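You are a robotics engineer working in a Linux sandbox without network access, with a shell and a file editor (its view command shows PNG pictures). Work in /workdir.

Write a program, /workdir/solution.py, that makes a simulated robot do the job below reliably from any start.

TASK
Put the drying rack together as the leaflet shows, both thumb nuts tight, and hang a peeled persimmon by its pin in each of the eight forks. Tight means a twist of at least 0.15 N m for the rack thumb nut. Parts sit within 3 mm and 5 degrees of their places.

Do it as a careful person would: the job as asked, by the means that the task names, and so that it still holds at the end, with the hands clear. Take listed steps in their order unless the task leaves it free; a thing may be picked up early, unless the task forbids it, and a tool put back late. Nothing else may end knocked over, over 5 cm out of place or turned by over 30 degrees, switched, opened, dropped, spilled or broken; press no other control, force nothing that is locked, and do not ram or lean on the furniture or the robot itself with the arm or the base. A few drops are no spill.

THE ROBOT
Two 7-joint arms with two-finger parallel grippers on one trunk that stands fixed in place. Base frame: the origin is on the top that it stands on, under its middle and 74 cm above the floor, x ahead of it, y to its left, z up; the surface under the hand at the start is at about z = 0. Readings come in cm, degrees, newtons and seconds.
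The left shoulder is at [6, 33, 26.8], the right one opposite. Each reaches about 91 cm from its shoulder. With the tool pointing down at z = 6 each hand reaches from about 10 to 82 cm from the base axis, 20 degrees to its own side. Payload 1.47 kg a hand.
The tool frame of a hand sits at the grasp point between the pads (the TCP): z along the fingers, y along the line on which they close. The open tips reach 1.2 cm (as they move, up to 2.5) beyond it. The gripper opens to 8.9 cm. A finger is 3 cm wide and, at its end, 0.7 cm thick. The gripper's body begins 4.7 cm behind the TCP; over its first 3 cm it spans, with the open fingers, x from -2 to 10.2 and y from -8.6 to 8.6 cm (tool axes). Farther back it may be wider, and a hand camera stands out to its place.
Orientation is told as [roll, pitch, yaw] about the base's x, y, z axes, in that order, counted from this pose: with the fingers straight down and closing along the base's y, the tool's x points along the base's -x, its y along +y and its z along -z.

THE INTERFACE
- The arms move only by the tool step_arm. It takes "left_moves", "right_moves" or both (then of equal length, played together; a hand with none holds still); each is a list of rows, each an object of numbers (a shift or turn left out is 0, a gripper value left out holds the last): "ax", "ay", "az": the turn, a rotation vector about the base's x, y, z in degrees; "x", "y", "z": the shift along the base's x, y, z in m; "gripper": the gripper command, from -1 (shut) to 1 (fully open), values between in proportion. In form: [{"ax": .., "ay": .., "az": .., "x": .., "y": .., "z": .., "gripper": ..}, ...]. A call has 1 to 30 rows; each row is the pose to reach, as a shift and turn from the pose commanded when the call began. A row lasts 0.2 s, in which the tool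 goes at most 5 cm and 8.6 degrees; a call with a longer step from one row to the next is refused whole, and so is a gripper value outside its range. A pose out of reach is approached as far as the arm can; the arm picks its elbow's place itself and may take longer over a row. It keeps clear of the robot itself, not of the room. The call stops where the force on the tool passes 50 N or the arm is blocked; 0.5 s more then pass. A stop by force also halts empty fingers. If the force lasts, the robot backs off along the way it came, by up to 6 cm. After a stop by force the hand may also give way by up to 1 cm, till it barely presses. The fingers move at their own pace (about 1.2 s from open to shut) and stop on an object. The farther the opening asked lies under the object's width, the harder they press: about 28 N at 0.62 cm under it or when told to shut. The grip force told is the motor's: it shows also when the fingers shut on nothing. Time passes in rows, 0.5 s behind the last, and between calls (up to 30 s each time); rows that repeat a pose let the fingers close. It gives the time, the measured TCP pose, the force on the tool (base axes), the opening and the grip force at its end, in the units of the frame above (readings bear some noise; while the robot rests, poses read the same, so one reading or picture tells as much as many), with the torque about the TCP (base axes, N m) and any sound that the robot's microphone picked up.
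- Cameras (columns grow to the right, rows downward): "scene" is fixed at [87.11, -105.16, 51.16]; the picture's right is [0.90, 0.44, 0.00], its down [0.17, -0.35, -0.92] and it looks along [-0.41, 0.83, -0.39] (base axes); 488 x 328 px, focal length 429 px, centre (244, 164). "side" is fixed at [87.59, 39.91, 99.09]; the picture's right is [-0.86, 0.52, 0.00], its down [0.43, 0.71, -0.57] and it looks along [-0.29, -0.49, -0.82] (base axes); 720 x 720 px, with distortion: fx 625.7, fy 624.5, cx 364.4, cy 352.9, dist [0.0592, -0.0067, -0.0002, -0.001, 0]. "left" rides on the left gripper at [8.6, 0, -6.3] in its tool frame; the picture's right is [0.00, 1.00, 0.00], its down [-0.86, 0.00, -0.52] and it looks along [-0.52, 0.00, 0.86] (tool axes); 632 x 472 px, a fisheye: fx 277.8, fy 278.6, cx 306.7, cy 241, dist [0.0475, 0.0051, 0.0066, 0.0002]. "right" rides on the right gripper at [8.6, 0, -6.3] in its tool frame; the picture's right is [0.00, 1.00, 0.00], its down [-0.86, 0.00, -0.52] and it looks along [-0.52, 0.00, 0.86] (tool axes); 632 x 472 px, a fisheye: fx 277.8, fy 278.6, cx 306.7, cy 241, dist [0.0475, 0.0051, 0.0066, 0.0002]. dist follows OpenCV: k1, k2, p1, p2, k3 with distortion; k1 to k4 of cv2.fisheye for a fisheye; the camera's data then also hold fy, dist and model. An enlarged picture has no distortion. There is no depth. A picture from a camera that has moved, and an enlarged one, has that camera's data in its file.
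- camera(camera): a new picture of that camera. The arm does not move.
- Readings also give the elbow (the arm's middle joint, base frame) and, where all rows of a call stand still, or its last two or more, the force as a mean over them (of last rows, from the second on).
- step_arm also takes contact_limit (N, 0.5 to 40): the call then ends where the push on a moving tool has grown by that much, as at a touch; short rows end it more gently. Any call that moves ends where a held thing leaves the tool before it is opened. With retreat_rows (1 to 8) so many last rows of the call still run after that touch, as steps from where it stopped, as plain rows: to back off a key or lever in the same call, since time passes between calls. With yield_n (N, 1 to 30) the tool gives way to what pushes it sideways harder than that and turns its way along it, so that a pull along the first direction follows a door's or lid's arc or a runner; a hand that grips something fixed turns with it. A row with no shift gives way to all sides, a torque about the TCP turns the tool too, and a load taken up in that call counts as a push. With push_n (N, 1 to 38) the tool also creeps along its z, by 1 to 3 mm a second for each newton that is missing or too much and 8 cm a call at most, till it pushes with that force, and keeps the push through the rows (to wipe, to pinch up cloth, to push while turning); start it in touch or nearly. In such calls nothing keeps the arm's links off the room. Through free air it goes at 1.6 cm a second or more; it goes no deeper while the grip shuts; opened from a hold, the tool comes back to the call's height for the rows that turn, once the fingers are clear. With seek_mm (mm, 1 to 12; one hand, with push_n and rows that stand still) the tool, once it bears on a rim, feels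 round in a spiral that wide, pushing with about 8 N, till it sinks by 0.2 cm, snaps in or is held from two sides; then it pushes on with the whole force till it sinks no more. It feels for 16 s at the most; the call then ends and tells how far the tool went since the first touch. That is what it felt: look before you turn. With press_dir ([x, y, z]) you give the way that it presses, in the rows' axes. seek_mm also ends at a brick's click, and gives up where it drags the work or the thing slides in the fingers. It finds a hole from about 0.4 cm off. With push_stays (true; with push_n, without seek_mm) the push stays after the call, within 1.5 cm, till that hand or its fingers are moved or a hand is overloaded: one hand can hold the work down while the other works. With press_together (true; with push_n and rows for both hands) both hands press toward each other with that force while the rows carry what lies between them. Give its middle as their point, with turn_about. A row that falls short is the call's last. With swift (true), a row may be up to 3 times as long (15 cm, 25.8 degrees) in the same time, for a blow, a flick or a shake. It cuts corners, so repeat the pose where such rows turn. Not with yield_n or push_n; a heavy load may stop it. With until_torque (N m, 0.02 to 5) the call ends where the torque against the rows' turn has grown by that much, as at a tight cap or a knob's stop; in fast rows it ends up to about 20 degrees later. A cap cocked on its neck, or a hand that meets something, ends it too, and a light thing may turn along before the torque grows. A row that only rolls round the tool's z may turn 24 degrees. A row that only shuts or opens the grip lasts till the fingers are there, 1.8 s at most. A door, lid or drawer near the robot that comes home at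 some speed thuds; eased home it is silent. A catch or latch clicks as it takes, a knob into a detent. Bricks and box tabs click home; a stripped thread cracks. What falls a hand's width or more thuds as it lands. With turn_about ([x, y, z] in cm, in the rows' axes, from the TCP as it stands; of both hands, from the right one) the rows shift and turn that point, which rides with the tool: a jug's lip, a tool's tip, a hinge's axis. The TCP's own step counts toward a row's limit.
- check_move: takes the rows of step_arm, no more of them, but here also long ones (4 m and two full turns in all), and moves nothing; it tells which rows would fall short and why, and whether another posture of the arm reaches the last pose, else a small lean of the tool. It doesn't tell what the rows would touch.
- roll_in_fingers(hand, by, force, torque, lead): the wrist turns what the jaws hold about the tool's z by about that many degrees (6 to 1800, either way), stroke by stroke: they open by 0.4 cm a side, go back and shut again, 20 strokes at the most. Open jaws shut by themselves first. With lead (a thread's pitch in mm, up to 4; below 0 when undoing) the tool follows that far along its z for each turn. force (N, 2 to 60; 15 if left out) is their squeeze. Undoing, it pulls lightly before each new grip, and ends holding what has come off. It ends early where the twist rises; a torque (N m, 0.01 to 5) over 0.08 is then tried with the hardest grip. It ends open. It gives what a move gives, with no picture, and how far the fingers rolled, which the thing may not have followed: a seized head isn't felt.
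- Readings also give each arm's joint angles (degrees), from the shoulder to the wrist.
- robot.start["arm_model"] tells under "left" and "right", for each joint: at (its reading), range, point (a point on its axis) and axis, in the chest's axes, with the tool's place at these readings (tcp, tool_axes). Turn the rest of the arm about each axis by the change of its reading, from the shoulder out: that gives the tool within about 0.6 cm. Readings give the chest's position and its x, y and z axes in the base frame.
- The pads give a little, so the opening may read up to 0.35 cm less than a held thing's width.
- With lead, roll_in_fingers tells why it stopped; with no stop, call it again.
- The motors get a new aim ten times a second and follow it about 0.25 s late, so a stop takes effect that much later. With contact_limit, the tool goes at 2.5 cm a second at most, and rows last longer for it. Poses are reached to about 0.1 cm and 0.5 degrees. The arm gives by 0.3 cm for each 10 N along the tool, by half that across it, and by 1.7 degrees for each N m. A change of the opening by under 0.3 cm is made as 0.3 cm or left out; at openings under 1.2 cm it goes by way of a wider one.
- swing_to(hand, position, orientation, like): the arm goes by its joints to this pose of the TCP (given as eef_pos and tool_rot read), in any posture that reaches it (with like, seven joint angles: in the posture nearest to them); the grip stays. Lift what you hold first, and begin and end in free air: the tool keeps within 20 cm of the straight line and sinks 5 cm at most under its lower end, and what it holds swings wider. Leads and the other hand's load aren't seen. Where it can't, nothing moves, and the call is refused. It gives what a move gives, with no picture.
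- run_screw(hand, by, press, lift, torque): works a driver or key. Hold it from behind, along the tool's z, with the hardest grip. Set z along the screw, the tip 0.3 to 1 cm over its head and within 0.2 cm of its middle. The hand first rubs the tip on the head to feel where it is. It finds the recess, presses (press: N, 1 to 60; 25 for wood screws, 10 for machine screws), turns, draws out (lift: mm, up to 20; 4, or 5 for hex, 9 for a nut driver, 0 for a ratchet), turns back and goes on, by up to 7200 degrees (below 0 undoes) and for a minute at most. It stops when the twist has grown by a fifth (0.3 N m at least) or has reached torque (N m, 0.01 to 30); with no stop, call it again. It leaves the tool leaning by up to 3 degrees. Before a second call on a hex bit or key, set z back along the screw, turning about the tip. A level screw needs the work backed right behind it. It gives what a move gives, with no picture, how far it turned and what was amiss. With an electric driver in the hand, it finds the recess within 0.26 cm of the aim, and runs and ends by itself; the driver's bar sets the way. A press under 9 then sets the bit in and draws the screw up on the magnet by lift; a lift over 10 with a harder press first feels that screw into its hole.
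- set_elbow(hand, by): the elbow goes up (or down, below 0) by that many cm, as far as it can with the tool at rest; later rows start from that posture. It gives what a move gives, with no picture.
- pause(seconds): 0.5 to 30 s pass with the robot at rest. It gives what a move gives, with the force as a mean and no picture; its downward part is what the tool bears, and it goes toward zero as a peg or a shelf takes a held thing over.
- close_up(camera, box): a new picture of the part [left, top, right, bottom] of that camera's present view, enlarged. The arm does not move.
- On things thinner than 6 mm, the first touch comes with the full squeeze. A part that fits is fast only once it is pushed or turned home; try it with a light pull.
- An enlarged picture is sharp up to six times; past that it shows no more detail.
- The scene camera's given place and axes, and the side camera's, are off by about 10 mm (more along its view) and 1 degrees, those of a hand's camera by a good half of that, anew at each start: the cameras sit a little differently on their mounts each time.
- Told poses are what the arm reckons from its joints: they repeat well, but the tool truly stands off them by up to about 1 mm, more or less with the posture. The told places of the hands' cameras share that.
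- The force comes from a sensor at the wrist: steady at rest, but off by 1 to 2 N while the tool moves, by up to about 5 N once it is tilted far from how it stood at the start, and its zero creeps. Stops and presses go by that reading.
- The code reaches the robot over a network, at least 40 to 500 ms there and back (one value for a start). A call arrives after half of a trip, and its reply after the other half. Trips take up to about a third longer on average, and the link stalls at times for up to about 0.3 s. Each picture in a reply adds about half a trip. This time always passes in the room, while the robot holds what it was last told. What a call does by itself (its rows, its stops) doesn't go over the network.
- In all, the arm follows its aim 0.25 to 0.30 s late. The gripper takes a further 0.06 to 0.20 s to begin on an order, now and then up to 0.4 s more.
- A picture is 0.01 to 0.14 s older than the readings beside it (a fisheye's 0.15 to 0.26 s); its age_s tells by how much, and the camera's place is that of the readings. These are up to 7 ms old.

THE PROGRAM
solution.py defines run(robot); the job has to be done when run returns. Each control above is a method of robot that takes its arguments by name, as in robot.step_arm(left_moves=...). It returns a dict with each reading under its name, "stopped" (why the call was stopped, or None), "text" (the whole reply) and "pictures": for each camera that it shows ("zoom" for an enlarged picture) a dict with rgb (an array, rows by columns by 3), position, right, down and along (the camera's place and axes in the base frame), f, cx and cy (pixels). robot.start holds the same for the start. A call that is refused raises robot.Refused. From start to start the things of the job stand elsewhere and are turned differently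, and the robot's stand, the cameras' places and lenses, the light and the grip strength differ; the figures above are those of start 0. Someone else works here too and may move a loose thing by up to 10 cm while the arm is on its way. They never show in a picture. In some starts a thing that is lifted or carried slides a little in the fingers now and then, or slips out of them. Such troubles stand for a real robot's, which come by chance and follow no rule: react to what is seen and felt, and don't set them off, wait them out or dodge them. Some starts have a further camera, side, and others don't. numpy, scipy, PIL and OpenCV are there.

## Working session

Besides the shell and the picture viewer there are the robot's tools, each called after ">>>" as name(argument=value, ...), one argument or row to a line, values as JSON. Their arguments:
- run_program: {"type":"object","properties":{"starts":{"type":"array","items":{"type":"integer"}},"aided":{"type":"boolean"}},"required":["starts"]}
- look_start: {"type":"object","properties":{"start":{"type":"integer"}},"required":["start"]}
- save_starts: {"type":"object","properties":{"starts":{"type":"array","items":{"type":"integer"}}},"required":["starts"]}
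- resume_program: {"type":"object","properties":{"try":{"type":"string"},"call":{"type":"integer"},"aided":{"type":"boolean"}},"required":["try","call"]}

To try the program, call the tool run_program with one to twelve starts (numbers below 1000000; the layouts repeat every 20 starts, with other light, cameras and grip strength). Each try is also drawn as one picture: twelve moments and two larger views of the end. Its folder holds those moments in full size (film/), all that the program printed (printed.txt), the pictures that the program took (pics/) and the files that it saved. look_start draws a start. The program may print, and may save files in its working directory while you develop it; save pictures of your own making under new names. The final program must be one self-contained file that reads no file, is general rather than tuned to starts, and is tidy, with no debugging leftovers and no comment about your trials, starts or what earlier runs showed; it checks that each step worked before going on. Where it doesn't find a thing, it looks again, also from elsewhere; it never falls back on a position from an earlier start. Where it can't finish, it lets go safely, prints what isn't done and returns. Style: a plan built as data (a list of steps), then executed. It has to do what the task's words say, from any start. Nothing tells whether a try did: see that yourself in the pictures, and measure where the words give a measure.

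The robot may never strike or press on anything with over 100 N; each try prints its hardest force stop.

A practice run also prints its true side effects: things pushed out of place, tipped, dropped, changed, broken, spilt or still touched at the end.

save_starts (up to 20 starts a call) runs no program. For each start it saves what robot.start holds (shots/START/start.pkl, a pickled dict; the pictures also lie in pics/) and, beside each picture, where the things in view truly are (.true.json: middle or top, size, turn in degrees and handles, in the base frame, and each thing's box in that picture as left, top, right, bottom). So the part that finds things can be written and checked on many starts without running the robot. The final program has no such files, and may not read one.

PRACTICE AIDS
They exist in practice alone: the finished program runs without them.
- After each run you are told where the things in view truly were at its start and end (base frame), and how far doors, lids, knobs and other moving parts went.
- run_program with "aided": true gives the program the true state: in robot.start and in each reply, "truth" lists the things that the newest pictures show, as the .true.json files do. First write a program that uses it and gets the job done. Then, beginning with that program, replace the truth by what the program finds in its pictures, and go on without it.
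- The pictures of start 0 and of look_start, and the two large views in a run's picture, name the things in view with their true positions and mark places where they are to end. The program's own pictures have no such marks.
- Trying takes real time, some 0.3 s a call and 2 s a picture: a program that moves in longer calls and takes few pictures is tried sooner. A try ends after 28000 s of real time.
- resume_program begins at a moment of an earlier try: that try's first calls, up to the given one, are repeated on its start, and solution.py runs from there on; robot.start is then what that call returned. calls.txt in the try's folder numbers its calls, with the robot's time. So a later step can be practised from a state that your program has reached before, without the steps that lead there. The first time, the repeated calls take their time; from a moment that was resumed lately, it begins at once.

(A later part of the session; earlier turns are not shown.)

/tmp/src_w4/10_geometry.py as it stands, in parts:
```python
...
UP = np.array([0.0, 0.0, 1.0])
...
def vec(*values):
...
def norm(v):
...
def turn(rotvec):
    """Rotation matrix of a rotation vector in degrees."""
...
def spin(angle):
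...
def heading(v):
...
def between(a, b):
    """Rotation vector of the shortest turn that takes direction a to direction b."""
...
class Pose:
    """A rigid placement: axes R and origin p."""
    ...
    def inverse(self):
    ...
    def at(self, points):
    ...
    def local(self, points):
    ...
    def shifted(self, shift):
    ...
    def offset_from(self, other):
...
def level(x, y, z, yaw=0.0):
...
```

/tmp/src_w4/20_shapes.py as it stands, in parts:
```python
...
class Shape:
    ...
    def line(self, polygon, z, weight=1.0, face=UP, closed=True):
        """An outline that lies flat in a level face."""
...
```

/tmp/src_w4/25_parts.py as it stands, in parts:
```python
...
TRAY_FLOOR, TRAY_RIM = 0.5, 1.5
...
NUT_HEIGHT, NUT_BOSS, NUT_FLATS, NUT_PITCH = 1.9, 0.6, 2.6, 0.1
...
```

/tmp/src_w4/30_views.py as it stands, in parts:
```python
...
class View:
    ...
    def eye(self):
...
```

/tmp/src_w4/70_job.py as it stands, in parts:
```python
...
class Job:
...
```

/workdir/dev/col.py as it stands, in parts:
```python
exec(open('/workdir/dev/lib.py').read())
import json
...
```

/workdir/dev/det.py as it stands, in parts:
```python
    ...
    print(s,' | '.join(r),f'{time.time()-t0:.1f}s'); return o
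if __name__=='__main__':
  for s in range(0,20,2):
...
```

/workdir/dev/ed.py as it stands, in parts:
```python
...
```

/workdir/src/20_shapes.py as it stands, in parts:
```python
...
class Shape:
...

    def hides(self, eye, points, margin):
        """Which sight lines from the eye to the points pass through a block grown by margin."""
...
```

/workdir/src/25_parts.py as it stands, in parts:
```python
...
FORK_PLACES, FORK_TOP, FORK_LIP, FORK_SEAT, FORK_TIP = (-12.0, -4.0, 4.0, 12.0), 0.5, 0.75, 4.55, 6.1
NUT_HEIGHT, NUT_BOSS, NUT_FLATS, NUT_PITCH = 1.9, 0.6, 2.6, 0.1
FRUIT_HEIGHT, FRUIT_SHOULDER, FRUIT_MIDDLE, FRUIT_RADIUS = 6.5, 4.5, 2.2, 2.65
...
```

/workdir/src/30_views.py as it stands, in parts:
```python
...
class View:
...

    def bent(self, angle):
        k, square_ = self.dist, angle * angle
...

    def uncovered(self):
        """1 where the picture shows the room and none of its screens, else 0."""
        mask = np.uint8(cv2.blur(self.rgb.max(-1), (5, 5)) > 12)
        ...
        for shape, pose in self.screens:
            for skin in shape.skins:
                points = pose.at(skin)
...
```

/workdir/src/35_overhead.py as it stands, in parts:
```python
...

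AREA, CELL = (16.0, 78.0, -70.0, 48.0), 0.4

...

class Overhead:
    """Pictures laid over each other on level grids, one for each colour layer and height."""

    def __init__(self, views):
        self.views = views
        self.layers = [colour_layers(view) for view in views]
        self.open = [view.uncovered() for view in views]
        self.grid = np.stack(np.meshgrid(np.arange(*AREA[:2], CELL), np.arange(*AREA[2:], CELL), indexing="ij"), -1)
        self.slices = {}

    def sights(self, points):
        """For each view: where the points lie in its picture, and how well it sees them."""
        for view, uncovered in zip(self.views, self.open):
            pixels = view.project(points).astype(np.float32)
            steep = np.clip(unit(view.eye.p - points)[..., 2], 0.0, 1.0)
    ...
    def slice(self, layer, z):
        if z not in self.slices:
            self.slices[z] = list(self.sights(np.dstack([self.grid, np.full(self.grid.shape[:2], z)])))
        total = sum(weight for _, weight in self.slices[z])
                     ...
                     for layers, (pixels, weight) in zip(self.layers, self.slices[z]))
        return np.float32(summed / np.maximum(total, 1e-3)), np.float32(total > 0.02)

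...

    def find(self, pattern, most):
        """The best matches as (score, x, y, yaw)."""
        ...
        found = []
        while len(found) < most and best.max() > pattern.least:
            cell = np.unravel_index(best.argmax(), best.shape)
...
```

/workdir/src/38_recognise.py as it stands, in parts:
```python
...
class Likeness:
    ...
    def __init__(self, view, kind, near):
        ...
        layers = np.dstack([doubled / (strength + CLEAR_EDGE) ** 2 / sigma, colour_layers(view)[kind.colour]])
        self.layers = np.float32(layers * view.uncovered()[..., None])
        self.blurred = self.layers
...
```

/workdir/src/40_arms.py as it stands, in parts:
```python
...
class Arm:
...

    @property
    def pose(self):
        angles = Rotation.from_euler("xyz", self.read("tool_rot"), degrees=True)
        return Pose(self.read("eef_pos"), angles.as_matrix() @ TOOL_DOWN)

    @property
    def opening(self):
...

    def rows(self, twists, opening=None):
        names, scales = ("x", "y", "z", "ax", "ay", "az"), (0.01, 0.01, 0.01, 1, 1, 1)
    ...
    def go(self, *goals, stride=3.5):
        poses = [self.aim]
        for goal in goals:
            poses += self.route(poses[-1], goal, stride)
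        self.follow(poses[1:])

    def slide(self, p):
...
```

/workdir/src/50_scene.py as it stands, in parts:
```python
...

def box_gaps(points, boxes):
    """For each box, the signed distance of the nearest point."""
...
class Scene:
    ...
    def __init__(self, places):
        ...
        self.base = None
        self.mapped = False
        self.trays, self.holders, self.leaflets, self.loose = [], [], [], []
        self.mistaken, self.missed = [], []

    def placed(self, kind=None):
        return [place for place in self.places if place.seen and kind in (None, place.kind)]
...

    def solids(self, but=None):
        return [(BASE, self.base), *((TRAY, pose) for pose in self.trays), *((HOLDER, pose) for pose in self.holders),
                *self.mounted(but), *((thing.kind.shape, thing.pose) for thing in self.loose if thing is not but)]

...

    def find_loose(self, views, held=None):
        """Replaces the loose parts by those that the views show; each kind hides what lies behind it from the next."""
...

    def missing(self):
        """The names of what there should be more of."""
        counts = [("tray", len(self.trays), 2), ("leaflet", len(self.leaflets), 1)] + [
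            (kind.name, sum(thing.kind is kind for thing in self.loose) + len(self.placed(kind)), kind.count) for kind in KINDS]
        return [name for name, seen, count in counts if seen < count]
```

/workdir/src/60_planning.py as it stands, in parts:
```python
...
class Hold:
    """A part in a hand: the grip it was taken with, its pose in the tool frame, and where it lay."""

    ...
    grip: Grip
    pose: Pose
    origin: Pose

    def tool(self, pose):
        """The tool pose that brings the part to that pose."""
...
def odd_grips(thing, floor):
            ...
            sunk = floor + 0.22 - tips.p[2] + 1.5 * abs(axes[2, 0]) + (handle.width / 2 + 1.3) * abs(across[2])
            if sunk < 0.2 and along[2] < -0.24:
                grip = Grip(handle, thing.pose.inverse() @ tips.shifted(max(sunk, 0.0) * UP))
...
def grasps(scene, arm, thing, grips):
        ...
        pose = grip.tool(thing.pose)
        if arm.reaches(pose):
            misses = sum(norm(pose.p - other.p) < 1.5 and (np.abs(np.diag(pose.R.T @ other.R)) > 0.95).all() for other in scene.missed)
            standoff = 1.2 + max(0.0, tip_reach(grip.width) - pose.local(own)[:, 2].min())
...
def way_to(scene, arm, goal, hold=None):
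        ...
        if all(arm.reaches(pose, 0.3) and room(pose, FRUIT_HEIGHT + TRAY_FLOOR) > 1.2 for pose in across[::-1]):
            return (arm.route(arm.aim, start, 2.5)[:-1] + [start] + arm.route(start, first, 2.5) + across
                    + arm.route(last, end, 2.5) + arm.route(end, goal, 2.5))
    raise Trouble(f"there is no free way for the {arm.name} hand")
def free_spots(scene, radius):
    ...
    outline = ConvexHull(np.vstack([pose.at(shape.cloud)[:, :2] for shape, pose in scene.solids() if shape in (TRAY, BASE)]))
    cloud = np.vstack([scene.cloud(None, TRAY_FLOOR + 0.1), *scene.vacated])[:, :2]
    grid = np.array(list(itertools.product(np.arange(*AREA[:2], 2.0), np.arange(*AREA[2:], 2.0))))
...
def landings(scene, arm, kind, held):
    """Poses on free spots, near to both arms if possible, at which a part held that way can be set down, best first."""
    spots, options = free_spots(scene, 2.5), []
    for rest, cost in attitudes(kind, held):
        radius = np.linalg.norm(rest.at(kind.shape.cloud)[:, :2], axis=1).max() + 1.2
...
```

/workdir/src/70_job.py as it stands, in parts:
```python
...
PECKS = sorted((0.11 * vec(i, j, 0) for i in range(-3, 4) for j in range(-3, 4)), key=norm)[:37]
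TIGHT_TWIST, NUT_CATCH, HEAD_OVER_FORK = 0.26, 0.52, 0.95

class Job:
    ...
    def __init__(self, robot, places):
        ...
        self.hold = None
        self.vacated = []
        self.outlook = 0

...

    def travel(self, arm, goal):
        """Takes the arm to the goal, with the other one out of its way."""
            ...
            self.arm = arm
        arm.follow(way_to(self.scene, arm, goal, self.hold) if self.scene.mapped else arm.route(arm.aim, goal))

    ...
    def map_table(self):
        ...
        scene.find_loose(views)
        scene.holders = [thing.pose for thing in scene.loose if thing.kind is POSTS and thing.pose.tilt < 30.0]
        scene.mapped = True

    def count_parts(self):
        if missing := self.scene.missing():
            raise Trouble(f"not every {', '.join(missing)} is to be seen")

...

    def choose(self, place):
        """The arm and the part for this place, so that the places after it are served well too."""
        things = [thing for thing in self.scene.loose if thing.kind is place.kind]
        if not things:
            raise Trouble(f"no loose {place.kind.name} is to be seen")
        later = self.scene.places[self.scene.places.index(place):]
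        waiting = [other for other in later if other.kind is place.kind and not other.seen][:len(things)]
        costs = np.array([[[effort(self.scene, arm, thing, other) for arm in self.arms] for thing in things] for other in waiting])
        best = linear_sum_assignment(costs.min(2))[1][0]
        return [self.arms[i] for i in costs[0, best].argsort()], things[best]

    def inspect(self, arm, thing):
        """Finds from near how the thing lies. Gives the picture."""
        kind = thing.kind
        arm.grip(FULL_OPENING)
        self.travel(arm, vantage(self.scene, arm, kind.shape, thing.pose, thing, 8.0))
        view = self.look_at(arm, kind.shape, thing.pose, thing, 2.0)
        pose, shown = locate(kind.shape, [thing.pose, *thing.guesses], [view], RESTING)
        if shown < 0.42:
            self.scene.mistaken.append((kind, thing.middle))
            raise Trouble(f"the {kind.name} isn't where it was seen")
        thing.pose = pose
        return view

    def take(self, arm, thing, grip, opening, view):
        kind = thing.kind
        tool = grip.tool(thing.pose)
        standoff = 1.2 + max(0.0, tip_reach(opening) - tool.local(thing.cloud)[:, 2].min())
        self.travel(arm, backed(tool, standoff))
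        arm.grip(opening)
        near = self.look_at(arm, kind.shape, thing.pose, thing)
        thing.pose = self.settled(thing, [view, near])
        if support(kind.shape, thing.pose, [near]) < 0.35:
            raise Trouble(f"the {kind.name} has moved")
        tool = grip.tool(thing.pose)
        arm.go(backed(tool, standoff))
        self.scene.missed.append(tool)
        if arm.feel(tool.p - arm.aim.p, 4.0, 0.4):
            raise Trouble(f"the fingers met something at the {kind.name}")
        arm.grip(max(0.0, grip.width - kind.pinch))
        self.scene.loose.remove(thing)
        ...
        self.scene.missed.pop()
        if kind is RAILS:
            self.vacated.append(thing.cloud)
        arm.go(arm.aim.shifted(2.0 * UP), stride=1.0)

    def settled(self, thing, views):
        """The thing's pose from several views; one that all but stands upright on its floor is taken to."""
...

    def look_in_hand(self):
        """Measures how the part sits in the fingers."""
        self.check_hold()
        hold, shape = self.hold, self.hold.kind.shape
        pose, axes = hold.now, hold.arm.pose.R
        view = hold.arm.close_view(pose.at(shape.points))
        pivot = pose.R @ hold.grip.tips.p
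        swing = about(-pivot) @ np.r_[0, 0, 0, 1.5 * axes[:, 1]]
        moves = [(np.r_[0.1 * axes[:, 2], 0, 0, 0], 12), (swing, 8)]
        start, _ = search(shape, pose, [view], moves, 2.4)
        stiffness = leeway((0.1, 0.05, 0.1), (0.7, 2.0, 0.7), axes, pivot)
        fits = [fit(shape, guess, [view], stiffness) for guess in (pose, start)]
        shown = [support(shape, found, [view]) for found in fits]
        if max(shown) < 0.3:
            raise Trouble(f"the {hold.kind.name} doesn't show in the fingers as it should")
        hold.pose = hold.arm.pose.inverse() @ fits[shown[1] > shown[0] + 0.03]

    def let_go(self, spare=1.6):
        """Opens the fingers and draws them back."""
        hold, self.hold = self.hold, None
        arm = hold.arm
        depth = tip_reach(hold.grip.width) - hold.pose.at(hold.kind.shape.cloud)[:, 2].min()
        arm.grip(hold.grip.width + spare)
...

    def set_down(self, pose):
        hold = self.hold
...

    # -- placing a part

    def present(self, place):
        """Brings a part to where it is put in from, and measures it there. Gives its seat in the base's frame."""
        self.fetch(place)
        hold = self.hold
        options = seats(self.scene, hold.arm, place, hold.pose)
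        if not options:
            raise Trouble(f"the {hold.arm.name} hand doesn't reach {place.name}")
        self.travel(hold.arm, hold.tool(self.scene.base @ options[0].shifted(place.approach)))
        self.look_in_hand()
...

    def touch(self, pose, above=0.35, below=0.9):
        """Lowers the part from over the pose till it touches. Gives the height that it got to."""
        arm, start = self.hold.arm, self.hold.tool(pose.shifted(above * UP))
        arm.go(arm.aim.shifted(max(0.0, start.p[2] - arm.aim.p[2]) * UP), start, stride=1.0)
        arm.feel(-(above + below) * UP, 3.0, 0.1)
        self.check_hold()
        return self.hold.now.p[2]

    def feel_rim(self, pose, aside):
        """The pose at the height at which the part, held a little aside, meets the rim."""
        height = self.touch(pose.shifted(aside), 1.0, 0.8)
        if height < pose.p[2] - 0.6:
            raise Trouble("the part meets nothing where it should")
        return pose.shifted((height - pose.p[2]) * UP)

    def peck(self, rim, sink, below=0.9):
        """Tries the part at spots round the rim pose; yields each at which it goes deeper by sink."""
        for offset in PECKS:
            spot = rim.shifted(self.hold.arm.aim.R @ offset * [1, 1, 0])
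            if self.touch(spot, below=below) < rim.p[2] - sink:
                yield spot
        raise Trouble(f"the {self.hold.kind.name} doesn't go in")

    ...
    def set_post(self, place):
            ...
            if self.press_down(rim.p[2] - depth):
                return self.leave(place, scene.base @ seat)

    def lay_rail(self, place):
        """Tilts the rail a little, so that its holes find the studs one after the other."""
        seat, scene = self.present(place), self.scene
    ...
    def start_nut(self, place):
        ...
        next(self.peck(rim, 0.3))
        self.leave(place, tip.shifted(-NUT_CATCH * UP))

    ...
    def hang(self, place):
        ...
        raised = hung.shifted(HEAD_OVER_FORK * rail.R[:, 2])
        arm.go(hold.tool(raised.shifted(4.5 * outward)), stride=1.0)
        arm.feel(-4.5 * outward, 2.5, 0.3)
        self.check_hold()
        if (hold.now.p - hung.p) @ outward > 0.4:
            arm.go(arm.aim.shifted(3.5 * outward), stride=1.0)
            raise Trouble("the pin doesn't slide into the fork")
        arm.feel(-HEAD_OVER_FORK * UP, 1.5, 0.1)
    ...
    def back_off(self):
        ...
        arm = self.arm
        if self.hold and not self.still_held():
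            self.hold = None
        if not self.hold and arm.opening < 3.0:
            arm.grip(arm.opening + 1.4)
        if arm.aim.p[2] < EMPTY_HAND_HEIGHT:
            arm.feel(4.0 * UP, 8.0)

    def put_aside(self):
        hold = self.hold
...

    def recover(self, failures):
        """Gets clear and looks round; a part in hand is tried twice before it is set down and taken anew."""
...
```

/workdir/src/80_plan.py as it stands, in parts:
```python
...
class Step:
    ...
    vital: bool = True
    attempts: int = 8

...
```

```bash
cd /workdir; python3 - <<'E'
exec(open('/workdir/dev/ed.py').read())
# planning
sub('60_planning.py','''            return (arm.route(arm.aim, start, 2.5)[:-1] + [start] + arm.route(start, first, 2.5) + across
                    + arm.route(last, end, 2.5) + arm.route(end, goal, 2.5))''','''            return arm.way(arm.aim, start, first, stride=2.5) + across + arm.way(last, end, goal, stride=2.5)''')
sub('60_planning.py','''the grip it was taken with, its pose in the tool frame, and where it lay."""''','''the grip it was taken with, and its pose in the tool frame."""''')
sub('60_planning.py','''    pose: Pose
    origin: Pose
''','''    pose: Pose
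''')
sub('60_planning.py','''        if arm.reaches(pose):
            misses''','''        if pose.R[2, 2] < -0.24 and arm.reaches(pose):
            misses''')
sub('60_planning.py','if sunk < 0.2 and along[2] < -0.24:','if sunk < 0.2:')
sub('60_planning.py','*scene.vacated])','scene.bearers.at(RAIL.cloud)])')
sub('60_planning.py','''    spots, options = free_spots(scene, 2.5), []
''','''    if kind is RAILS:
        yield from (pose for pose in (scene.bearers, scene.bearers @ level(0, 0, 0, 180)) if arm.reaches(pose @ held.inverse()))
    spots, options = free_spots(scene, 2.5), []
''')
sub('40_arms.py','''    def rows(self, twists''','''    def way(self, start, *goals, stride=3.5):
        """The routes from goal to goal, joined."""
        return [pose for a, b in zip((start, *goals), goals) if norm(b.offset_from(a)) > 1e-3 for pose in self.route(a, b, stride)]

    def rows(self, twists''')
sub('40_arms.py','''        poses = [self.aim]
        for goal in goals:
            poses += self.route(poses[-1], goal, stride)
        self.follow(poses[1:])
''','''        self.follow(self.way(self.aim, *goals, stride=stride) or [self.aim])
''')
sub('40_arms.py','''        poses = [self.aim]
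        for goal in goals:
            poses += self.route(poses[-1], goal)[::-1][::5][::-1]
        twists = [pose.offset_from(self.aim) for pose in poses[1:31]]
''','''        poses = [pose for a, b in zip((self.aim, *goals), goals) for pose in self.route(a, b)[::-5][::-1]]
        twists = [pose.offset_from(self.aim) for pose in poses[:30]]
''')
sub('37_kinds.py','''    def tool(self, pose):''','''    @property
    def pivot(self):
        """The point about which the part swings in the fingers."""
        return self.handle.point if self.handle.swings else self.tips.p

    def tool(self, pose):''')
# shapes
sub('20_shapes.py','''    def hides(self, eye''','''    def contains(self, point):
        return any((planes[:, :3] @ point + planes[:, 3] < 0.0).all() for planes in self.blocks)

    def hides(self, eye''')
# overhead
between_('35_overhead.py','class Overhead:','    def sights(','''class Overhead:
    """Pictures laid over each other on level grids, one for each colour layer and height.

    A lift raises all heights. Wood, which the table and the base show too, counts only where earlier pictures show none.
    """

    def __init__(self, views, lift=0.0, earlier=None, area=AREA):
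        self.views, self.lift, self.earlier = views, lift, earlier
        self.layers = [colour_layers(view) for view in views]
        self.open = [view.uncovered() for view in views]
        self.grid = np.stack(np.meshgrid(np.arange(*area[:2], CELL), np.arange(*area[2:], CELL), indexing="ij"), -1)
        self.slices = {}

''')
sub('35_overhead.py','np.full(self.grid.shape[:2], z)','np.full(self.grid.shape[:2], z + self.lift)')
sub('35_overhead.py','''        return np.float32(summed / np.maximum(total, 1e-3)), np.float32(total > 0.02)''','''        known = self.earlier.slice(layer, z + self.lift)[0] if self.earlier and layer == "wood" else 0.0
        return np.float32(np.maximum(summed / np.maximum(total, 1e-3) - known, -1.0 if layer in ("warm", "light") else 0.0)), np.float32(total > 0.02)''')
sub('35_overhead.py','''        known = self.earlier.slice(layer, z + self.lift)[0] if self.earlier and layer == "wood" else 0.0
        return np.float32(np.maximum(summed / np.maximum(total, 1e-3) - known, -1.0 if layer in ("warm", "light") else 0.0)), np.float32(total > 0.02)''','''        image = summed / np.maximum(total, 1e-3)
        if self.earlier and layer == "wood":
            image = np.maximum(image - self.earlier.slice(layer, z + self.lift)[0], 0.0)
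        return np.float32(image), np.float32(total > 0.02)''')
sub('35_overhead.py','def find(self, pattern, most):','def find(self, pattern, most, lenient=False):')
sub('35_overhead.py','best.max() > pattern.least:','best.max() > pattern.least * (0.4 if lenient else 1.0):')
sub('35_overhead.py','AREA, CELL = (16.0, 78.0, -70.0, 48.0), 0.4','AREA, WIDE_AREA, CELL = (16.0, 78.0, -70.0, 48.0), (10.0, 84.0, -76.0, 64.0), 0.4')
# scene
sub('50_scene.py','''        self.mapped = False
''','''        self.bearers = None
        self.first_sight = None
''')
sub('50_scene.py','''    def placed(self, kind=None):''','''    @property
    def mapped(self):
        return self.first_sight is not None

    def placed(self, kind=None):''')
between_('50_scene.py','    def find_loose(','    def missing(','''    def wanted(self, kind):
        return kind.count - len(self.placed(kind)) - sum(thing.kind is kind for thing in self.loose)

    def admit(self, things):
        """Takes on the likeliest of the things, as long as some are wanted and they lie in nothing else."""
        for thing in sorted(things, key=lambda thing: -thing.merit):
            inside = any(shape.contains(pose.local(thing.middle)) for shape, pose in self.solids() if shape not in (HOLDER, LEAFLET))
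            if self.wanted(thing.kind) > 0 and not inside and all(norm(thing.middle - other.middle) > 1.9 for other in self.loose):
                self.loose.append(thing)

    def find_loose(self, views):
        """Replaces the loose parts by those that the views show; each kind hides what lies behind it from the next."""
        before, self.loose, doubtful = self.loose, [], []
        for kind in filter(self.wanted, KINDS):
            screens = self.mounted() + [(thing.kind.shape, thing.pose) for thing in self.loose]
            overhead = Overhead([view.behind(screens) for view in views])
            found = [self.rated(thing, *locate(kind.shape, thing.guesses, self.nearest(overhead.views, thing), RESTING))
                     for thing in self.matches(kind, overhead)]
            self.admit(thing for thing in found if thing.shown > 0.55)
            doubtful += found
            self.admit(thing for thing in before if thing.kind is kind and thing.shown > 0.55 and not overhead.sees(thing.middle[None]))
        for kind in filter(self.wanted, KINDS):
            self.admit(self.strays(kind, views) + [thing for thing in doubtful if thing.kind is kind])

    def matches(self, kind, overhead, lenient=False):
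        """Where the colours tell of a part of that kind."""
        for pattern, attitudes in kind.rests:
            for score, x, y, yaw in overhead.find(pattern, self.wanted(kind) + 2, lenient):
                guesses = [level(x, y, overhead.lift or self.floor(vec(x, y, 0.0)), yaw) @ attitude for attitude in attitudes]
                yield Thing(kind, guesses[0], guesses, score)

    def strays(self, kind, views):
        """Parts that lie in no usual way: leaning, on top of something, or far off."""
        known = self.mounted() + [(thing.kind.shape, thing.pose) for thing in self.loose]
        matches = []
        for lift in (0.0, 2.5, 5.0, 9.0, 13.0):
            screens = [(shape, pose) for shape, pose in known if shape is kind.shape or pose.at(shape.cloud)[:, 2].max() > lift + 4.0]
            overhead = Overhead([view.behind(screens) for view in views], lift, self.first_sight, WIDE_AREA)
            matches += self.matches(kind, overhead, lenient=True)
        found = []
        for thing in sorted(matches, key=lambda thing: -thing.score * self.trust(thing)):
            if len(found) < self.wanted(kind) + 2 and all(norm((thing.middle - other.middle)[:2]) > 3.0 for other in found):
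                near = self.nearest([view.behind(self.screens(thing.middle)) for view in views], thing)
                bare = self.nearest(views, thing)
                pose = recognise(thing, bare, self.floor(thing.middle))[0]
                found.append(self.rated(thing, pose, support(kind.shape, pose, near)))
        return found

    @staticmethod
    def nearest(views, thing):
        return sorted(views, key=lambda view: norm(view.eye.p - thing.middle) + 99.0 * (not view.clear(thing.middle[None])[0]))[:3]

    def trust(self, thing):
        return 0.4 ** sum(kind is thing.kind and norm(thing.middle - p) < 2.5 for kind, p in self.mistaken)

    def rated(self, thing, pose, shown):
        thing.pose = pose
        thing.shown = shown * self.trust(thing)
        return thing

    def neighbour(self, thing, but):
        """The nearest loose part that may keep the fingers from the thing, or None."""
        tree = cKDTree(thing.cloud)
        near = {other: tree.query(other.cloud)[0].min() for other in self.loose if other not in but and other.kind.landings}
        return min((other for other in near if near[other] < 7.0), key=near.get, default=None)

    def note_fall(self, kind, pose):
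        """A part that left the fingers right over the next empty place is taken to sit there, till that is looked at."""
        place = next((place for place in self.places if place.kind is kind and not place.seen), None)
        pose = self.base.inverse() @ pose
        if place and norm((pose.p - place.seat)[:2]) < 1.0 and pose.p[2] < place.seat[2] + 5.0:
            place.seen = level(*place.seat + NUT_RIDE * (kind is NUTS) * UP, round(pose.yaw / kind.period) * kind.period)

''')
between_('50_scene.py','    def missing(',None,'''    def missing(self):
        """The names of what there should be more of."""
        return ["tray"] * (len(self.trays) < 2) + ["leaflet"] * (not self.leaflets) + [kind.name for kind in KINDS if self.wanted(kind)]


''')
sub('25_parts.py','NUT_HEIGHT, NUT_BOSS, NUT_FLATS, NUT_PITCH = 1.9, 0.6, 2.6, 0.1','NUT_HEIGHT, NUT_BOSS, NUT_FLATS, NUT_PITCH, NUT_RIDE = 1.9, 0.6, 2.6, 0.1, 0.58')
# job
sub('70_job.py','TIGHT_TWIST, NUT_CATCH, HEAD_OVER_FORK = 0.26, 0.52, 0.95','TIGHT_TWIST, HEAD_OVER_FORK = 0.26, 0.95')
sub('70_job.py','self.leave(place, tip.shifted(-NUT_CATCH * UP))','self.leave(place, Pose(hole + NUT_RIDE * UP, tip.R))')
sub('70_job.py','        self.vacated = []\n','')
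sub('70_job.py','''        scene.holders = [thing.pose for thing in scene.loose if thing.kind is POSTS and thing.pose.tilt < 30.0]
        scene.mapped = True
''','''        scene.holders = [thing.pose for thing in scene.loose if thing.kind is POSTS and thing.pose.tilt < 30.0]
        scene.bearers = next((thing.pose for thing in scene.loose if thing.kind is RAILS), None)
        if not scene.bearers:
            raise Trouble("the rail isn't to be seen")
        scene.first_sight = Overhead(views, area=WIDE_AREA)
''')
between_('70_job.py','    def choose(','    def settled(','''    def choose(self, place):
        """The part for this place: one that has fallen, else one that leaves the places after it well served."""
        scene = self.scene
        things = [thing for thing in scene.loose if thing.kind is place.kind]
        if not things:
            raise Trouble(f"no loose {place.kind.name} is to be seen")
        for thing in things:
            if thing.shown > 0.4 and (thing.pose.tilt > 20.0 or thing.pose.p[2] > TRAY_RIM):
                return thing
        later = scene.places[scene.places.index(place):]
        waiting = [other for other in later if other.kind is place.kind and not other.seen][:len(things)]
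        costs = [[min(effort(scene, arm, thing, other) for arm in self.arms) for thing in things] for other in waiting]
        return things[linear_sum_assignment(costs)[1][0]]

    def inspect(self, arm, thing):
        """Finds from near how the thing lies, from three sides unless it plainly stands. Gives the pictures."""
        kind, views = thing.kind, []
        arm.grip(FULL_OPENING)
        for border in (2.0, 3.0, 3.0):
            self.travel(arm, vantage(self.scene, arm, kind.shape, thing.pose, thing, 8.0, views))
            views.append(self.look_at(arm, kind.shape, thing.pose, thing, border))
            pose, shown = locate(kind.shape, [thing.pose, *thing.guesses], views, RESTING)
            if pose.tilt < 3.5 and shown > 0.55 and (kind is not NUTS or len(views) > 1):
                break
        else:
            bare = [view.alone() for view in views]
            found = recognise(thing, bare, self.scene.floor(thing.middle))[0]
            pose, shown = max((pose, shown), (found, support(kind.shape, found, views)), key=lambda pair: pair[1])
        middle = pose.at([0.0, 0.0, kind.middle])
        if shown < 0.42 or any(norm(middle - other.middle) < 1.9 for other in self.scene.loose if other is not thing):
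            self.scene.mistaken.append((kind, thing.middle))
            raise Trouble(f"the {kind.name} isn't where it was seen")
        thing.pose = Pose(pose.p, spin(heading(pose.R[:, 2])) @ turn([0, pose.tilt, 0])) if kind is FRUITS else pose
        return views

    def take(self, grasp, views):
        arm, thing, grip, kind = grasp.arm, grasp.thing, grasp.grip, grasp.thing.kind
        arm.grip(grasp.opening)
        self.travel(arm, backed(grasp.tool, grasp.standoff))
        near = self.look_at(arm, kind.shape, thing.pose, thing)
        thing.pose = self.settled(thing, [*views, near])
        if support(kind.shape, thing.pose, [near]) < 0.3:
            raise Trouble(f"the {kind.name} has moved")
        arm.go(backed(grasp.tool, grasp.standoff))
        self.scene.missed.append(grasp.tool)
        if arm.feel(grasp.tool.p - arm.aim.p, 4.0, 0.4):
            short = norm(arm.aim.p - grasp.tool.p)
            arm.go(backed(arm.aim, 0.2) if short < 0.2 else backed(grasp.tool, grasp.standoff), stride=1.0)
            if short >= 0.2:
                raise Trouble(f"the fingers met something at the {kind.name}")
        arm.grip(max(0.0, grip.width - kind.pinch))
        self.scene.loose.remove(thing)
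        held = arm.pose.inverse() @ thing.pose
        self.hold = Hold(arm, kind, grip, held.shifted([0.0, -held.at(grip.tips.p)[1], 0.0]))
        if not self.still_held():
            self.hold = None
            arm.grip(grasp.opening)
            arm.go(backed(grasp.tool, grasp.standoff), stride=1.0)
            raise Trouble(f"the fingers didn't close on the {kind.name}")
        self.scene.missed.pop()
        arm.go(arm.aim.shifted(2.0 * UP), stride=1.0)
        if grip.handle.swings and thing.pose.tilt > 20.0:
            arm.go(backed(arm.aim, 3.5), stride=0.5)
            self.look_in_hand()

''')
between_('70_job.py','    def look_in_hand(','    def let_go(','''    def look_in_hand(self):
        """Measures how the part sits in the fingers: it may have slid along them, and swung about their line."""
        self.check_hold()
        hold, shape = self.hold, self.hold.kind.shape
        pose, axes = hold.now, hold.arm.pose.R
        pivot = pose.at(hold.grip.pivot)
        sag = between(pose.R[:, 2], UP) @ axes[:, 1] if hold.grip.handle.swings else 0.0
        guesses = [Pose(pivot, turn(angle * axes[:, 1])) @ Pose(-pivot) @ pose for angle in np.linspace(0.0, sag, 1 + round(abs(sag) / 12))]
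        view = hold.arm.close_view([guess.at(shape.points) for guess in guesses], 1.5)

        def refined(guess):
            swing = about(guess.p - pivot) @ np.r_[0, 0, 0, 1.5 * axes[:, 1]]
            return search(shape, guess, [view], [(np.r_[0.1 * axes[:, 2], 0, 0, 0], 15), (swing, 8)], 2.4)

        starts = [pose] + [found for found, _ in sorted(map(refined, guesses), key=lambda pair: -pair[1])[:3]]
        fits = [fit(shape, start, [view], leeway((0.1, 0.05, 0.1), (0.7, 2.0, 0.7), axes, pivot - start.p)) for start in starts]
        shown = [support(shape, found, [view]) + 0.03 * (found is fits[0]) for found in fits]
        if max(shown) < 0.3:
            raise Trouble(f"the {hold.kind.name} doesn't show in the fingers as it should")
        hold.pose = hold.arm.pose.inverse() @ fits[np.argmax(shown)]

''')
between_('70_job.py','    def set_down(','    # -- placing a part','''    def landing(self, arm, kind, held, *first):
        """A pose at which the arm, after going through the first poses, can set down a part held that way, or None."""
        for pose in itertools.islice(landings(self.scene, arm, kind, held), 10):
            tool = pose @ held.inverse()
            if arm.could_go(*first, tool.shifted(8.0 * UP), tool):
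                return pose

    def put_aside(self):
        """Sets the part in hand on a free spot, standing if it can be."""
        hold = self.hold
        pose = self.landing(hold.arm, hold.kind, hold.pose)
        if not pose:
            raise Trouble(f"there is no spot for the {hold.kind.name}")
        self.travel(hold.arm, hold.tool(pose.shifted(2.5 * UP)))
        self.look_in_hand()
        if hold.grip.handle.swings and hold.now.tilt < pose.tilt:
            pose = Pose([*pose.p[:2], self.scene.floor(pose.p) - (hold.kind.shape.cloud @ hold.now.R[2]).min()], hold.now.R)
        hold.arm.go(hold.tool(pose.shifted(1.0 * UP)), stride=1.0)
        hold.arm.feel(-2.0 * UP, 2.5, 0.15)
        self.let_go()
        self.scene.loose.append(Thing(hold.kind, pose, [level(*pose.p[:2], self.scene.floor(pose.p))]))

    def direct_grasp(self, thing, place):
        """A grasp from above after which the arm can seat the thing in the place, or None."""
        if thing.kind is place.kind and thing.pose.tilt < (20.0 if thing.kind is FRUITS else 60.0):
            for arm in sorted(self.arms, key=lambda arm: effort(self.scene, arm, thing, place)):
                for grasp in grasps(self.scene, arm, thing, thing.kind.top_grips):
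                    if seats(self.scene, arm, place, grasp.grip.tool(Pose()).inverse()):
                        return grasp

    def odd_grasp(self, thing):
        """A grasp from any side after which the thing can be set down elsewhere, or None."""
        grips = list(odd_grips(thing, self.scene.floor(thing.middle)))
        options = [list(itertools.islice(grasps(self.scene, arm, thing, grips), 16)) for arm in self.arms]
        for grasp in (grasp for some in sorted(filter(None, options), key=lambda some: some[0].cost) for grasp in some):
            arm, outside = grasp.arm, backed(grasp.tool, grasp.standoff)
            self.switch_to(arm)
            if arm.could_go(outside, grasp.tool) and (grasp.grip.handle.swings or self.landing(
                    arm, thing.kind, grasp.grip.tool(Pose()).inverse(), grasp.tool, grasp.tool.shifted(8.0 * UP))):
                return grasp

    def fetch(self, place):
        """Takes a part for the place, after standing it up, handing it on or clearing round it where that has to be."""
        blocked = []
        for _ in range(10):
            thing = self.scene.neighbour(blocked[-1], blocked) if blocked else self.choose(place)
            if not thing:
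                self.scene.mistaken.append((place.kind, blocked[0].middle))
                raise Trouble(f"there is no way to take the {place.kind.name} as it lies")
            grasp = self.direct_grasp(thing, place)
            views = self.inspect(grasp.arm if grasp else min(self.arms, key=lambda arm: norm(arm.shoulder - thing.middle)), thing)
            if grasp := self.direct_grasp(thing, place):
                return self.take(grasp, views)
            blocked.append(thing)
            if grasp := self.odd_grasp(thing):
                self.take(grasp, views)
                self.put_aside()
                blocked.clear()
        raise Trouble(f"the {place.kind.name} doesn't come to lie well")

''')
sub('70_job.py','''        self.fetch(place)
        hold = self.hold
''','''        if not any(seats(self.scene, arm, place, place.kind.top_grips[0].tool(Pose()).inverse()) for arm in self.arms):
            raise Trouble(f"neither hand gets at {place.name}")
        if not self.hold:
            self.fetch(place)
        hold = self.hold
''')
sub('70_job.py','''        self.travel(hold.arm, hold.tool(self.scene.base @ options[0].shifted(place.approach)))''','''        self.travel(hold.arm, hold.arm.eased(hold.tool(self.scene.base @ options[0].shifted(place.approach)), 2.0 * place.lean))''')
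between_('70_job.py','    def travel(','        arm.follow(way_to','''    def switch_to(self, arm):
        """Makes it the working arm, with the other one out of its way."""
        if arm is not self.arm:
            self.park(self.arm)
            self.arm = arm

    def travel(self, arm, goal):
        self.switch_to(arm)
''')
between_('70_job.py','    def touch(','    def peck(','''    def touch(self, pose, above=0.35, below=0.9):
        """Lowers the part from over the pose till it touches. Gives the height that it got to."""
        arm, start = self.hold.arm, self.hold.tool(pose.shifted(above * UP))
        arm.go(arm.aim.shifted(max(0.0, start.p[2] - arm.aim.p[2]) * UP), start, stride=1.0)
        if arm.force[2] > 6.0:
            raise Trouble(f"the {self.hold.kind.name} bears on something where it should hang free")
        arm.feel(-(above + below) * UP, 3.0, 0.1)
        self.check_hold()
        return self.hold.now.p[2]

    def feel_rim(self, pose, aside):
        """The pose at the height at which the part, held a little aside, meets the rim. If that is early, it has slid."""
        height = self.touch(pose.shifted(aside), 1.5, 0.8)
        if height > pose.p[2] + 0.3:
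            self.arm.go(self.arm.aim.shifted(UP), stride=1.0)
            self.look_in_hand()
            height = self.touch(pose.shifted(aside), 1.5, 0.8)
        if height < pose.p[2] - 0.6:
            raise Trouble("the part meets nothing where it should")
        return pose.shifted((height - pose.p[2]) * UP)

''')
sub('70_job.py','''                return self.leave(place, scene.base @ seat)
''','''                return self.leave(place, scene.base @ seat)
            if self.hold.now.p[2] < rim.p[2] - 0.8:
                raise Trouble("the post doesn't go all the way down")
''')
sub('70_job.py','''        arm.go(hold.tool(raised.shifted(4.5 * outward)), stride=1.0)
        arm.feel(-4.5 * outward, 2.5, 0.3)
        self.check_hold()
        if (hold.now.p - hung.p) @ outward > 0.4:
            arm.go(arm.aim.shifted(3.5 * outward), stride=1.0)
''','''        outside, mouth = (arm.eased(hold.tool(raised.shifted(d * outward)), lean * place.lean) for d, lean in ((4.5, 2.0), (2.75, 1.0)))
        arm.go(outside, mouth, stride=0.7)
        arm.feel(-2.75 * outward, 2.5, 0.3)
        self.check_hold()
        if (hold.now.at(hold.grip.pivot) - fork) @ outward > 0.4:
            arm.go(mouth, outside, stride=1.0)
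''')
sub('70_job.py','''        if self.hold and not self.still_held():
            self.hold = None
''','''        if self.hold and not self.still_held():
            self.scene.note_fall(self.hold.kind, self.hold.now)
            self.hold = None
''')
sub('70_job.py','''        if arm.aim.p[2] < EMPTY_HAND_HEIGHT:
            arm.feel(4.0 * UP, 8.0)
''','''        if arm.aim.p[2] < EMPTY_HAND_HEIGHT:
            arm.feel(-4.0 * arm.aim.R[:, 2], 8.0)
''')
s=open('src/70_job.py').read(); i=s.rindex('    def put_aside(self):'); j=s.index('    def recover(')
open('src/70_job.py','w').write(s[:i]+s[j:])
sub('30_views.py','''    def bent(self, angle):''','''    def alone(self):
        """The same view with only the hand in the way."""
        view = copy.copy(self)
        view.screens = self.screens[:1]
        return view

    def bent(self, angle):''')
sub('50_scene.py','''                bare = self.nearest(views, thing)
                pose = recognise(thing, bare, self.floor(thing.middle))[0]
                found.append(self.rated(thing, pose, support(kind.shape, pose, near)))
''','''                found.append(self.rated(thing, *recognise(thing, near, self.floor(thing.middle))))
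''')
sub('70_job.py','''            bare = [view.alone() for view in views]
            found = recognise(thing, bare, self.scene.floor(thing.middle))[0]
            pose, shown = max((pose, shown), (found, support(kind.shape, found, views)), key=lambda pair: pair[1])
''','''            pose, shown = max((pose, shown), recognise(thing, views, self.scene.floor(thing.middle)), key=lambda pair: pair[1])
''')
sub('30_views.py','''    def alone(self):
        """The same view with only the hand in the way."""
        view = copy.copy(self)
        view.screens = self.screens[:1]
        return view

''','')
sub('30_views.py','''    def uncovered(self):
        """1 where the picture shows the room and none of its screens, else 0."""''','''    def uncovered(self, but=()):
        """1 where the picture shows the room and none of its screens, else 0."""''')
sub('30_views.py','''            for skin in shape.skins:''','''            for skin in shape.skins if shape not in but else ():''')
sub('38_recognise.py','view.uncovered()[..., None]','view.uncovered(but=(BASE, HOLDER, RAIL, POST if kind is not POSTS else None))[..., None]')
sub('80_plan.py','attempts: int = 8','attempts: int = 14')
E
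cat > /tmp/t2.py <<'E'
exec(open('/workdir/dev/lib.py').read())
import time
def scene_of(run,s):
    L=loadlog(run,s); ln=lenses(run,s); sc=Scene(rack_places())
    W=[(n,mkview(p,ln[p['cam']])) for n,p in L.items() if not p['zoom'] and p['cam'] in ln]
    V=[v for n,v in W[:6]]; f=[f for f in loadfits(run,s) if f[1]=='base'][0]; sc.base=Pose(f[2],f[3])
    t=time.time(); sc.find_furniture(V); sc.find_loose(V); rep(sc,t)
    sc.holders=[t.pose for t in sc.loose if t.kind is POSTS]; sc.bearers=sc.loose[0].pose; sc.first_sight=Overhead(V,area=WIDE_AREA)
    return sc,W
def rep(sc,t,kinds=KINDS): print(round(time.time()-t,1),' | '.join(f"{t.kind.name[:4]} {np.round(t.middle,1)} t{t.pose.tilt:.0f} {t.score:.2f}/{t.shown:.2f}" for t in sc.loose if t.kind in kinds))
if __name__=='__main__':
    sc,W=scene_of(20,11); sc.places[0].seen=level(*sc.places[0].seat)
    R=[v for n,v in W if n>=184]
    for k in range(0,36,12):
        t=time.time(); sc.find_loose(R[k:k+6]); rep(sc,t,[POSTS])
E
python3 /tmp/t2.py; grep -n "CONF" runs/020_start11/log.txt
```

```text
38.3 rail [52.5 25.9  2.3] t0 0.85/0.67 | pers [ 64.3 -29.9   2.7] t0 0.77/0.78 | pers [ 55.5 -38.3   2.7] t0 0.75/0.79 | pers [ 55.3 -30.1   2.7] t0 0.73/0.80 | pers [ 64.6 -46.4   2.7] t0 0.76/0.76 | pers [54.8 14.   2.8] t0 0.74/0.76 | pers [ 64.5 -38.1   2.7] t0 0.72/0.78 | pers [ 55.6 -46.5   2.7] t0 0.73/0.76 | pers [63.3 14.2  2.8] t1 0.72/0.72 | thum [42.6 17.   1.8] t1 0.91/0.68 | thum [46.7  9.6  1.8] t4 0.92/0.66 | post [ 43.4 -34.    5.7] t0 0.51/0.51 | post [ 43.6 -43.    5.7] t1 0.51/0.51
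31.3 post [58.3 -0.3  2.7] t108 0.46/0.59
30.7 post [32.5 60.1 12. ] t20 0.57/0.51
30.0 post [80.1 60.3 12.8] t127 0.72/0.47
118:168 CONFIRMED the first socket [ 0.06 -0.04  0.  ] t0.2 time 345.7
```

```bash
cd /workdir; python3 - <<'E'
exec(open('/workdir/dev/ed.py').read())
between_('35_overhead.py','class Overhead:','        self.layers =','''class Overhead:
    """Pictures laid over each other on level grids, one for each colour layer and height.

    A lift raises all heights. With earlier pictures, only what is new since then counts.
    """

    def __init__(self, views, lift=0.0, area=AREA, earlier=None):
        self.views, self.lift = views, lift
        self.earlier = earlier and Overhead(earlier, lift, area)
''')
sub('35_overhead.py','''        if self.earlier and layer == "wood":
            image = np.maximum(image - self.earlier.slice(layer, z + self.lift)[0], 0.0)''','''        if self.earlier:
            image = np.maximum(image - self.earlier.slice(layer, z)[0], 0.0)''')
sub('50_scene.py','self.first_sight = None','self.first_views = None')
sub('50_scene.py','self.first_sight is not None','self.first_views is not None')
sub('50_scene.py','self.mistaken, self.missed = [], []','self.mistaken, self.missed, self.lost = [], [], []')
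sub('70_job.py','scene.first_sight = Overhead(views, area=WIDE_AREA)','scene.first_views = views')
between_('50_scene.py','    def find_loose(','    def neighbour(','''    def find_loose(self, views):
        """Replaces the loose parts by those that the views show; each kind hides what lies behind it from the next."""
        before, self.loose, doubtful = self.loose, [], []
        for kind in filter(self.wanted, KINDS):
            overhead = Overhead([view.behind(self.mounted() + self.loose_solids()) for view in views])
            for thing in self.matches(kind, overhead):
                thing.pose, shown = locate(kind.shape, thing.guesses, best_views(overhead.views, thing.middle), RESTING)
                thing.shown = shown * self.trust(thing)
                doubtful.append(thing)
            unseen = [thing for thing in before if not overhead.sees(thing.middle[None])]
            for things in (doubtful, unseen):
                self.admit(thing for thing in things if thing.kind is kind and thing.shown > PLAINLY_SHOWN)
        self.lost += [(thing.kind, thing.middle) for thing in before if all(norm(thing.middle - now.middle) > 2.0 for now in self.loose)]
        for kind in filter(self.wanted, KINDS):
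            for thing in doubtful:
                thing.score *= self.nearness(thing) if thing.kind is kind else 1.0
            self.admit(self.strays(kind, views) + [thing for thing in doubtful if thing.kind is kind])

    def matches(self, kind, overhead, lenient=False):
        """Where the colours tell of a part of that kind."""
        for pattern, attitudes in kind.rests:
            for score, x, y, yaw in overhead.find(pattern, self.wanted(kind) + 2, lenient):
                guesses = [level(x, y, overhead.lift or self.floor(vec(x, y, 0.0)), yaw) @ attitude for attitude in attitudes]
                yield Thing(kind, guesses[0], guesses, score)

    def strays(self, kind, views):
        """Parts that lie in no usual way: leaning, on top of something, or far off. Wood counts only where it is new."""
        rack = tuple(self.base.p[axis] + side * 17.0 for axis in (0, 1) for side in (-1, 1))
        matches, found = [], []
        for lift, area in ((0.0, WIDE_AREA), (2.5, WIDE_AREA), (5.0, rack), (9.0, rack), (13.0, rack)):
            screens = [(shape, pose) for shape, pose in self.mounted() + self.loose_solids()
                       if shape is kind.shape or pose.at(shape.cloud)[:, 2].max() > lift + 4.0]
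            overhead = Overhead([view.behind(screens) for view in views], lift, area, self.first_views if kind is POSTS else None)
            matches += self.matches(kind, overhead, lenient=True)
        for thing in matches:
            thing.score *= self.nearness(thing)
        for thing in sorted(matches, key=lambda thing: -thing.score * self.trust(thing)):
            if len(found) < self.wanted(kind) + 2 and all(norm((thing.middle - other.middle)[:2]) > 3.0 for other in found):
                near = best_views([view.behind(self.screens(thing.middle)) for view in views], thing.middle)
                thing.pose, shown = recognise(thing, near, self.floor(thing.middle))
                thing.shown = shown * self.trust(thing)
                found.append(thing)
        return found

    def trust(self, thing):
        """Less than 1 where such a part was looked for in vain."""
        return 0.5 ** sum(kind is thing.kind and norm(thing.middle - p) < 2.5 for kind, p in self.mistaken)

    def nearness(self, thing):
        """Up to 1 near where such a part got lost."""
        return 0.25 + 0.75 * max((math.exp(-(norm((thing.middle - p)[:2]) / 25.0) ** 2) for kind, p in self.lost if kind is thing.kind), default=0.0)

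''')
sub('50_scene.py','''        place = next((place for place in self.places if place.kind is kind and not place.seen), None)
''','''        self.lost.append((kind, pose.at([0.0, 0.0, kind.middle])))
        place = next((place for place in self.places if place.kind is kind and not place.seen), None)
''')
sub('50_scene.py','''    def solids(self, but=None):''','''    def loose_solids(self, but=None):
        return [(thing.kind.shape, thing.pose) for thing in self.loose if thing is not but]

    def solids(self, but=None):''')
sub('50_scene.py','*((thing.kind.shape, thing.pose) for thing in self.loose if thing is not but)]','*self.loose_solids(but)]')
sub('50_scene.py','''def box_gaps(''','''PLAINLY_SHOWN = 0.48


def best_views(views, point):
    return sorted(views, key=lambda view: norm(view.eye.p - point) + 99.0 * (not view.clear(point[None])[0]))[:3]


def box_gaps(''')
E
sed -i 's/sc.first_sight=Overhead(V,area=WIDE_AREA)/sc.first_views=V/' /tmp/t2.py
cat > /tmp/t3.py <<'E'
exec(open('/tmp/t2.py').read().split("if __name__")[0])
_rep=rep
def rep(sc,t,kinds=None):
    if kinds: return _rep(sc,t,kinds)
    print(round(time.time()-t,1),{k.name[:4]:(len(x),round(min(x),2),round(max(x),2)) for k in KINDS if (x:=[t.shown for t in sc.loose if t.kind is k])})
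for run,s in [(20,s) for s in (0,1,2,3,4,5,6,7,9,12,14)]+[(19,8),(19,10),(19,13),(19,17),(20,11)]: print(s,end=' '); sc,W=scene_of(run,s)
sc.places[0].seen=level(*sc.places[0].seat); sc.lost.append((POSTS,vec(55,-8,10))); sc.loose=[t for t in sc.loose if t.kind is not POSTS]
R=[v for n,v in W if n>=184]
for k in range(0,36,12):
    t=time.time(); sc.find_loose(R[k:k+6]); rep(sc,t,[POSTS])
E
python3 /tmp/t3.py
```

```text
0 14.3 {'rail': (1, 0.65, 0.65), 'pers': (8, 0.75, 0.81), 'thum': (2, 0.71, 0.72), 'post': (2, 0.53, 0.54)}
1 87.4 {'rail': (1, 0.46, 0.46), 'pers': (8, 0.61, 0.78), 'thum': (2, 0.57, 0.59), 'post': (2, 0.5, 0.52)}
2 14.9 {'rail': (1, 0.64, 0.64), 'pers': (8, 0.67, 0.78), 'thum': (2, 0.68, 0.69), 'post': (2, 0.53, 0.54)}
3 15.6 {'rail': (1, 0.66, 0.66), 'pers': (8, 0.61, 0.8), 'thum': (2, 0.53, 0.55), 'post': (2, 0.52, 0.54)}
4 13.4 {'rail': (1, 0.55, 0.55), 'pers': (8, 0.54, 0.79), 'thum': (2, 0.6, 0.62), 'post': (2, 0.52, 0.54)}
5 13.9 {'rail': (1, 0.65, 0.65), 'pers': (8, 0.75, 0.78), 'thum': (2, 0.67, 0.69), 'post': (2, 0.52, 0.52)}
6 14.1 {'rail': (1, 0.55, 0.55), 'pers': (8, 0.75, 0.82), 'thum': (2, 0.64, 0.65), 'post': (2, 0.53, 0.54)}
7 14.0 {'rail': (1, 0.62, 0.62), 'pers': (8, 0.71, 0.75), 'thum': (2, 0.64, 0.68), 'post': (2, 0.52, 0.53)}
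9 13.6 {'rail': (1, 0.62, 0.62), 'pers': (8, 0.6, 0.8), 'thum': (2, 0.69, 0.69), 'post': (2, 0.54, 0.56)}
12 14.5 {'rail': (1, 0.58, 0.58), 'pers': (8, 0.73, 0.78), 'thum': (2, 0.66, 0.69), 'post': (2, 0.53, 0.55)}
14 14.3 {'rail': (1, 0.65, 0.65), 'pers': (8, 0.72, 0.75), 'thum': (2, 0.69, 0.7), 'post': (2, 0.5, 0.5)}
8 14.6 {'rail': (1, 0.57, 0.57), 'pers': (8, 0.65, 0.77), 'thum': (2, 0.61, 0.62), 'post': (2, 0.53, 0.54)}
10 14.2 {'rail': (1, 0.63, 0.63), 'pers': (8, 0.71, 0.79), 'thum': (2, 0.66, 0.67), 'post': (2, 0.54, 0.56)}
13 15.5 {'rail': (1, 0.61, 0.61), 'pers': (8, 0.58, 0.76), 'thum': (2, 0.67, 0.68), 'post': (2, 0.5, 0.5)}
17 14.6 {'rail': (1, 0.67, 0.67), 'pers': (8, 0.74, 0.8), 'thum': (2, 0.64, 0.72), 'post': (2, 0.53, 0.54)}
11 15.2 {'rail': (1, 0.67, 0.67), 'pers': (8, 0.72, 0.8), 'thum': (2, 0.66, 0.68), 'post': (2, 0.51, 0.51)}
31.7 post [58.3 -0.3  2.7] t108 0.42/0.59
31.7 post [58.4 -0.4  0.9] t89 0.38/0.37
32.0 post [58.3 -0.3  2.6] t108 0.42/0.63
```

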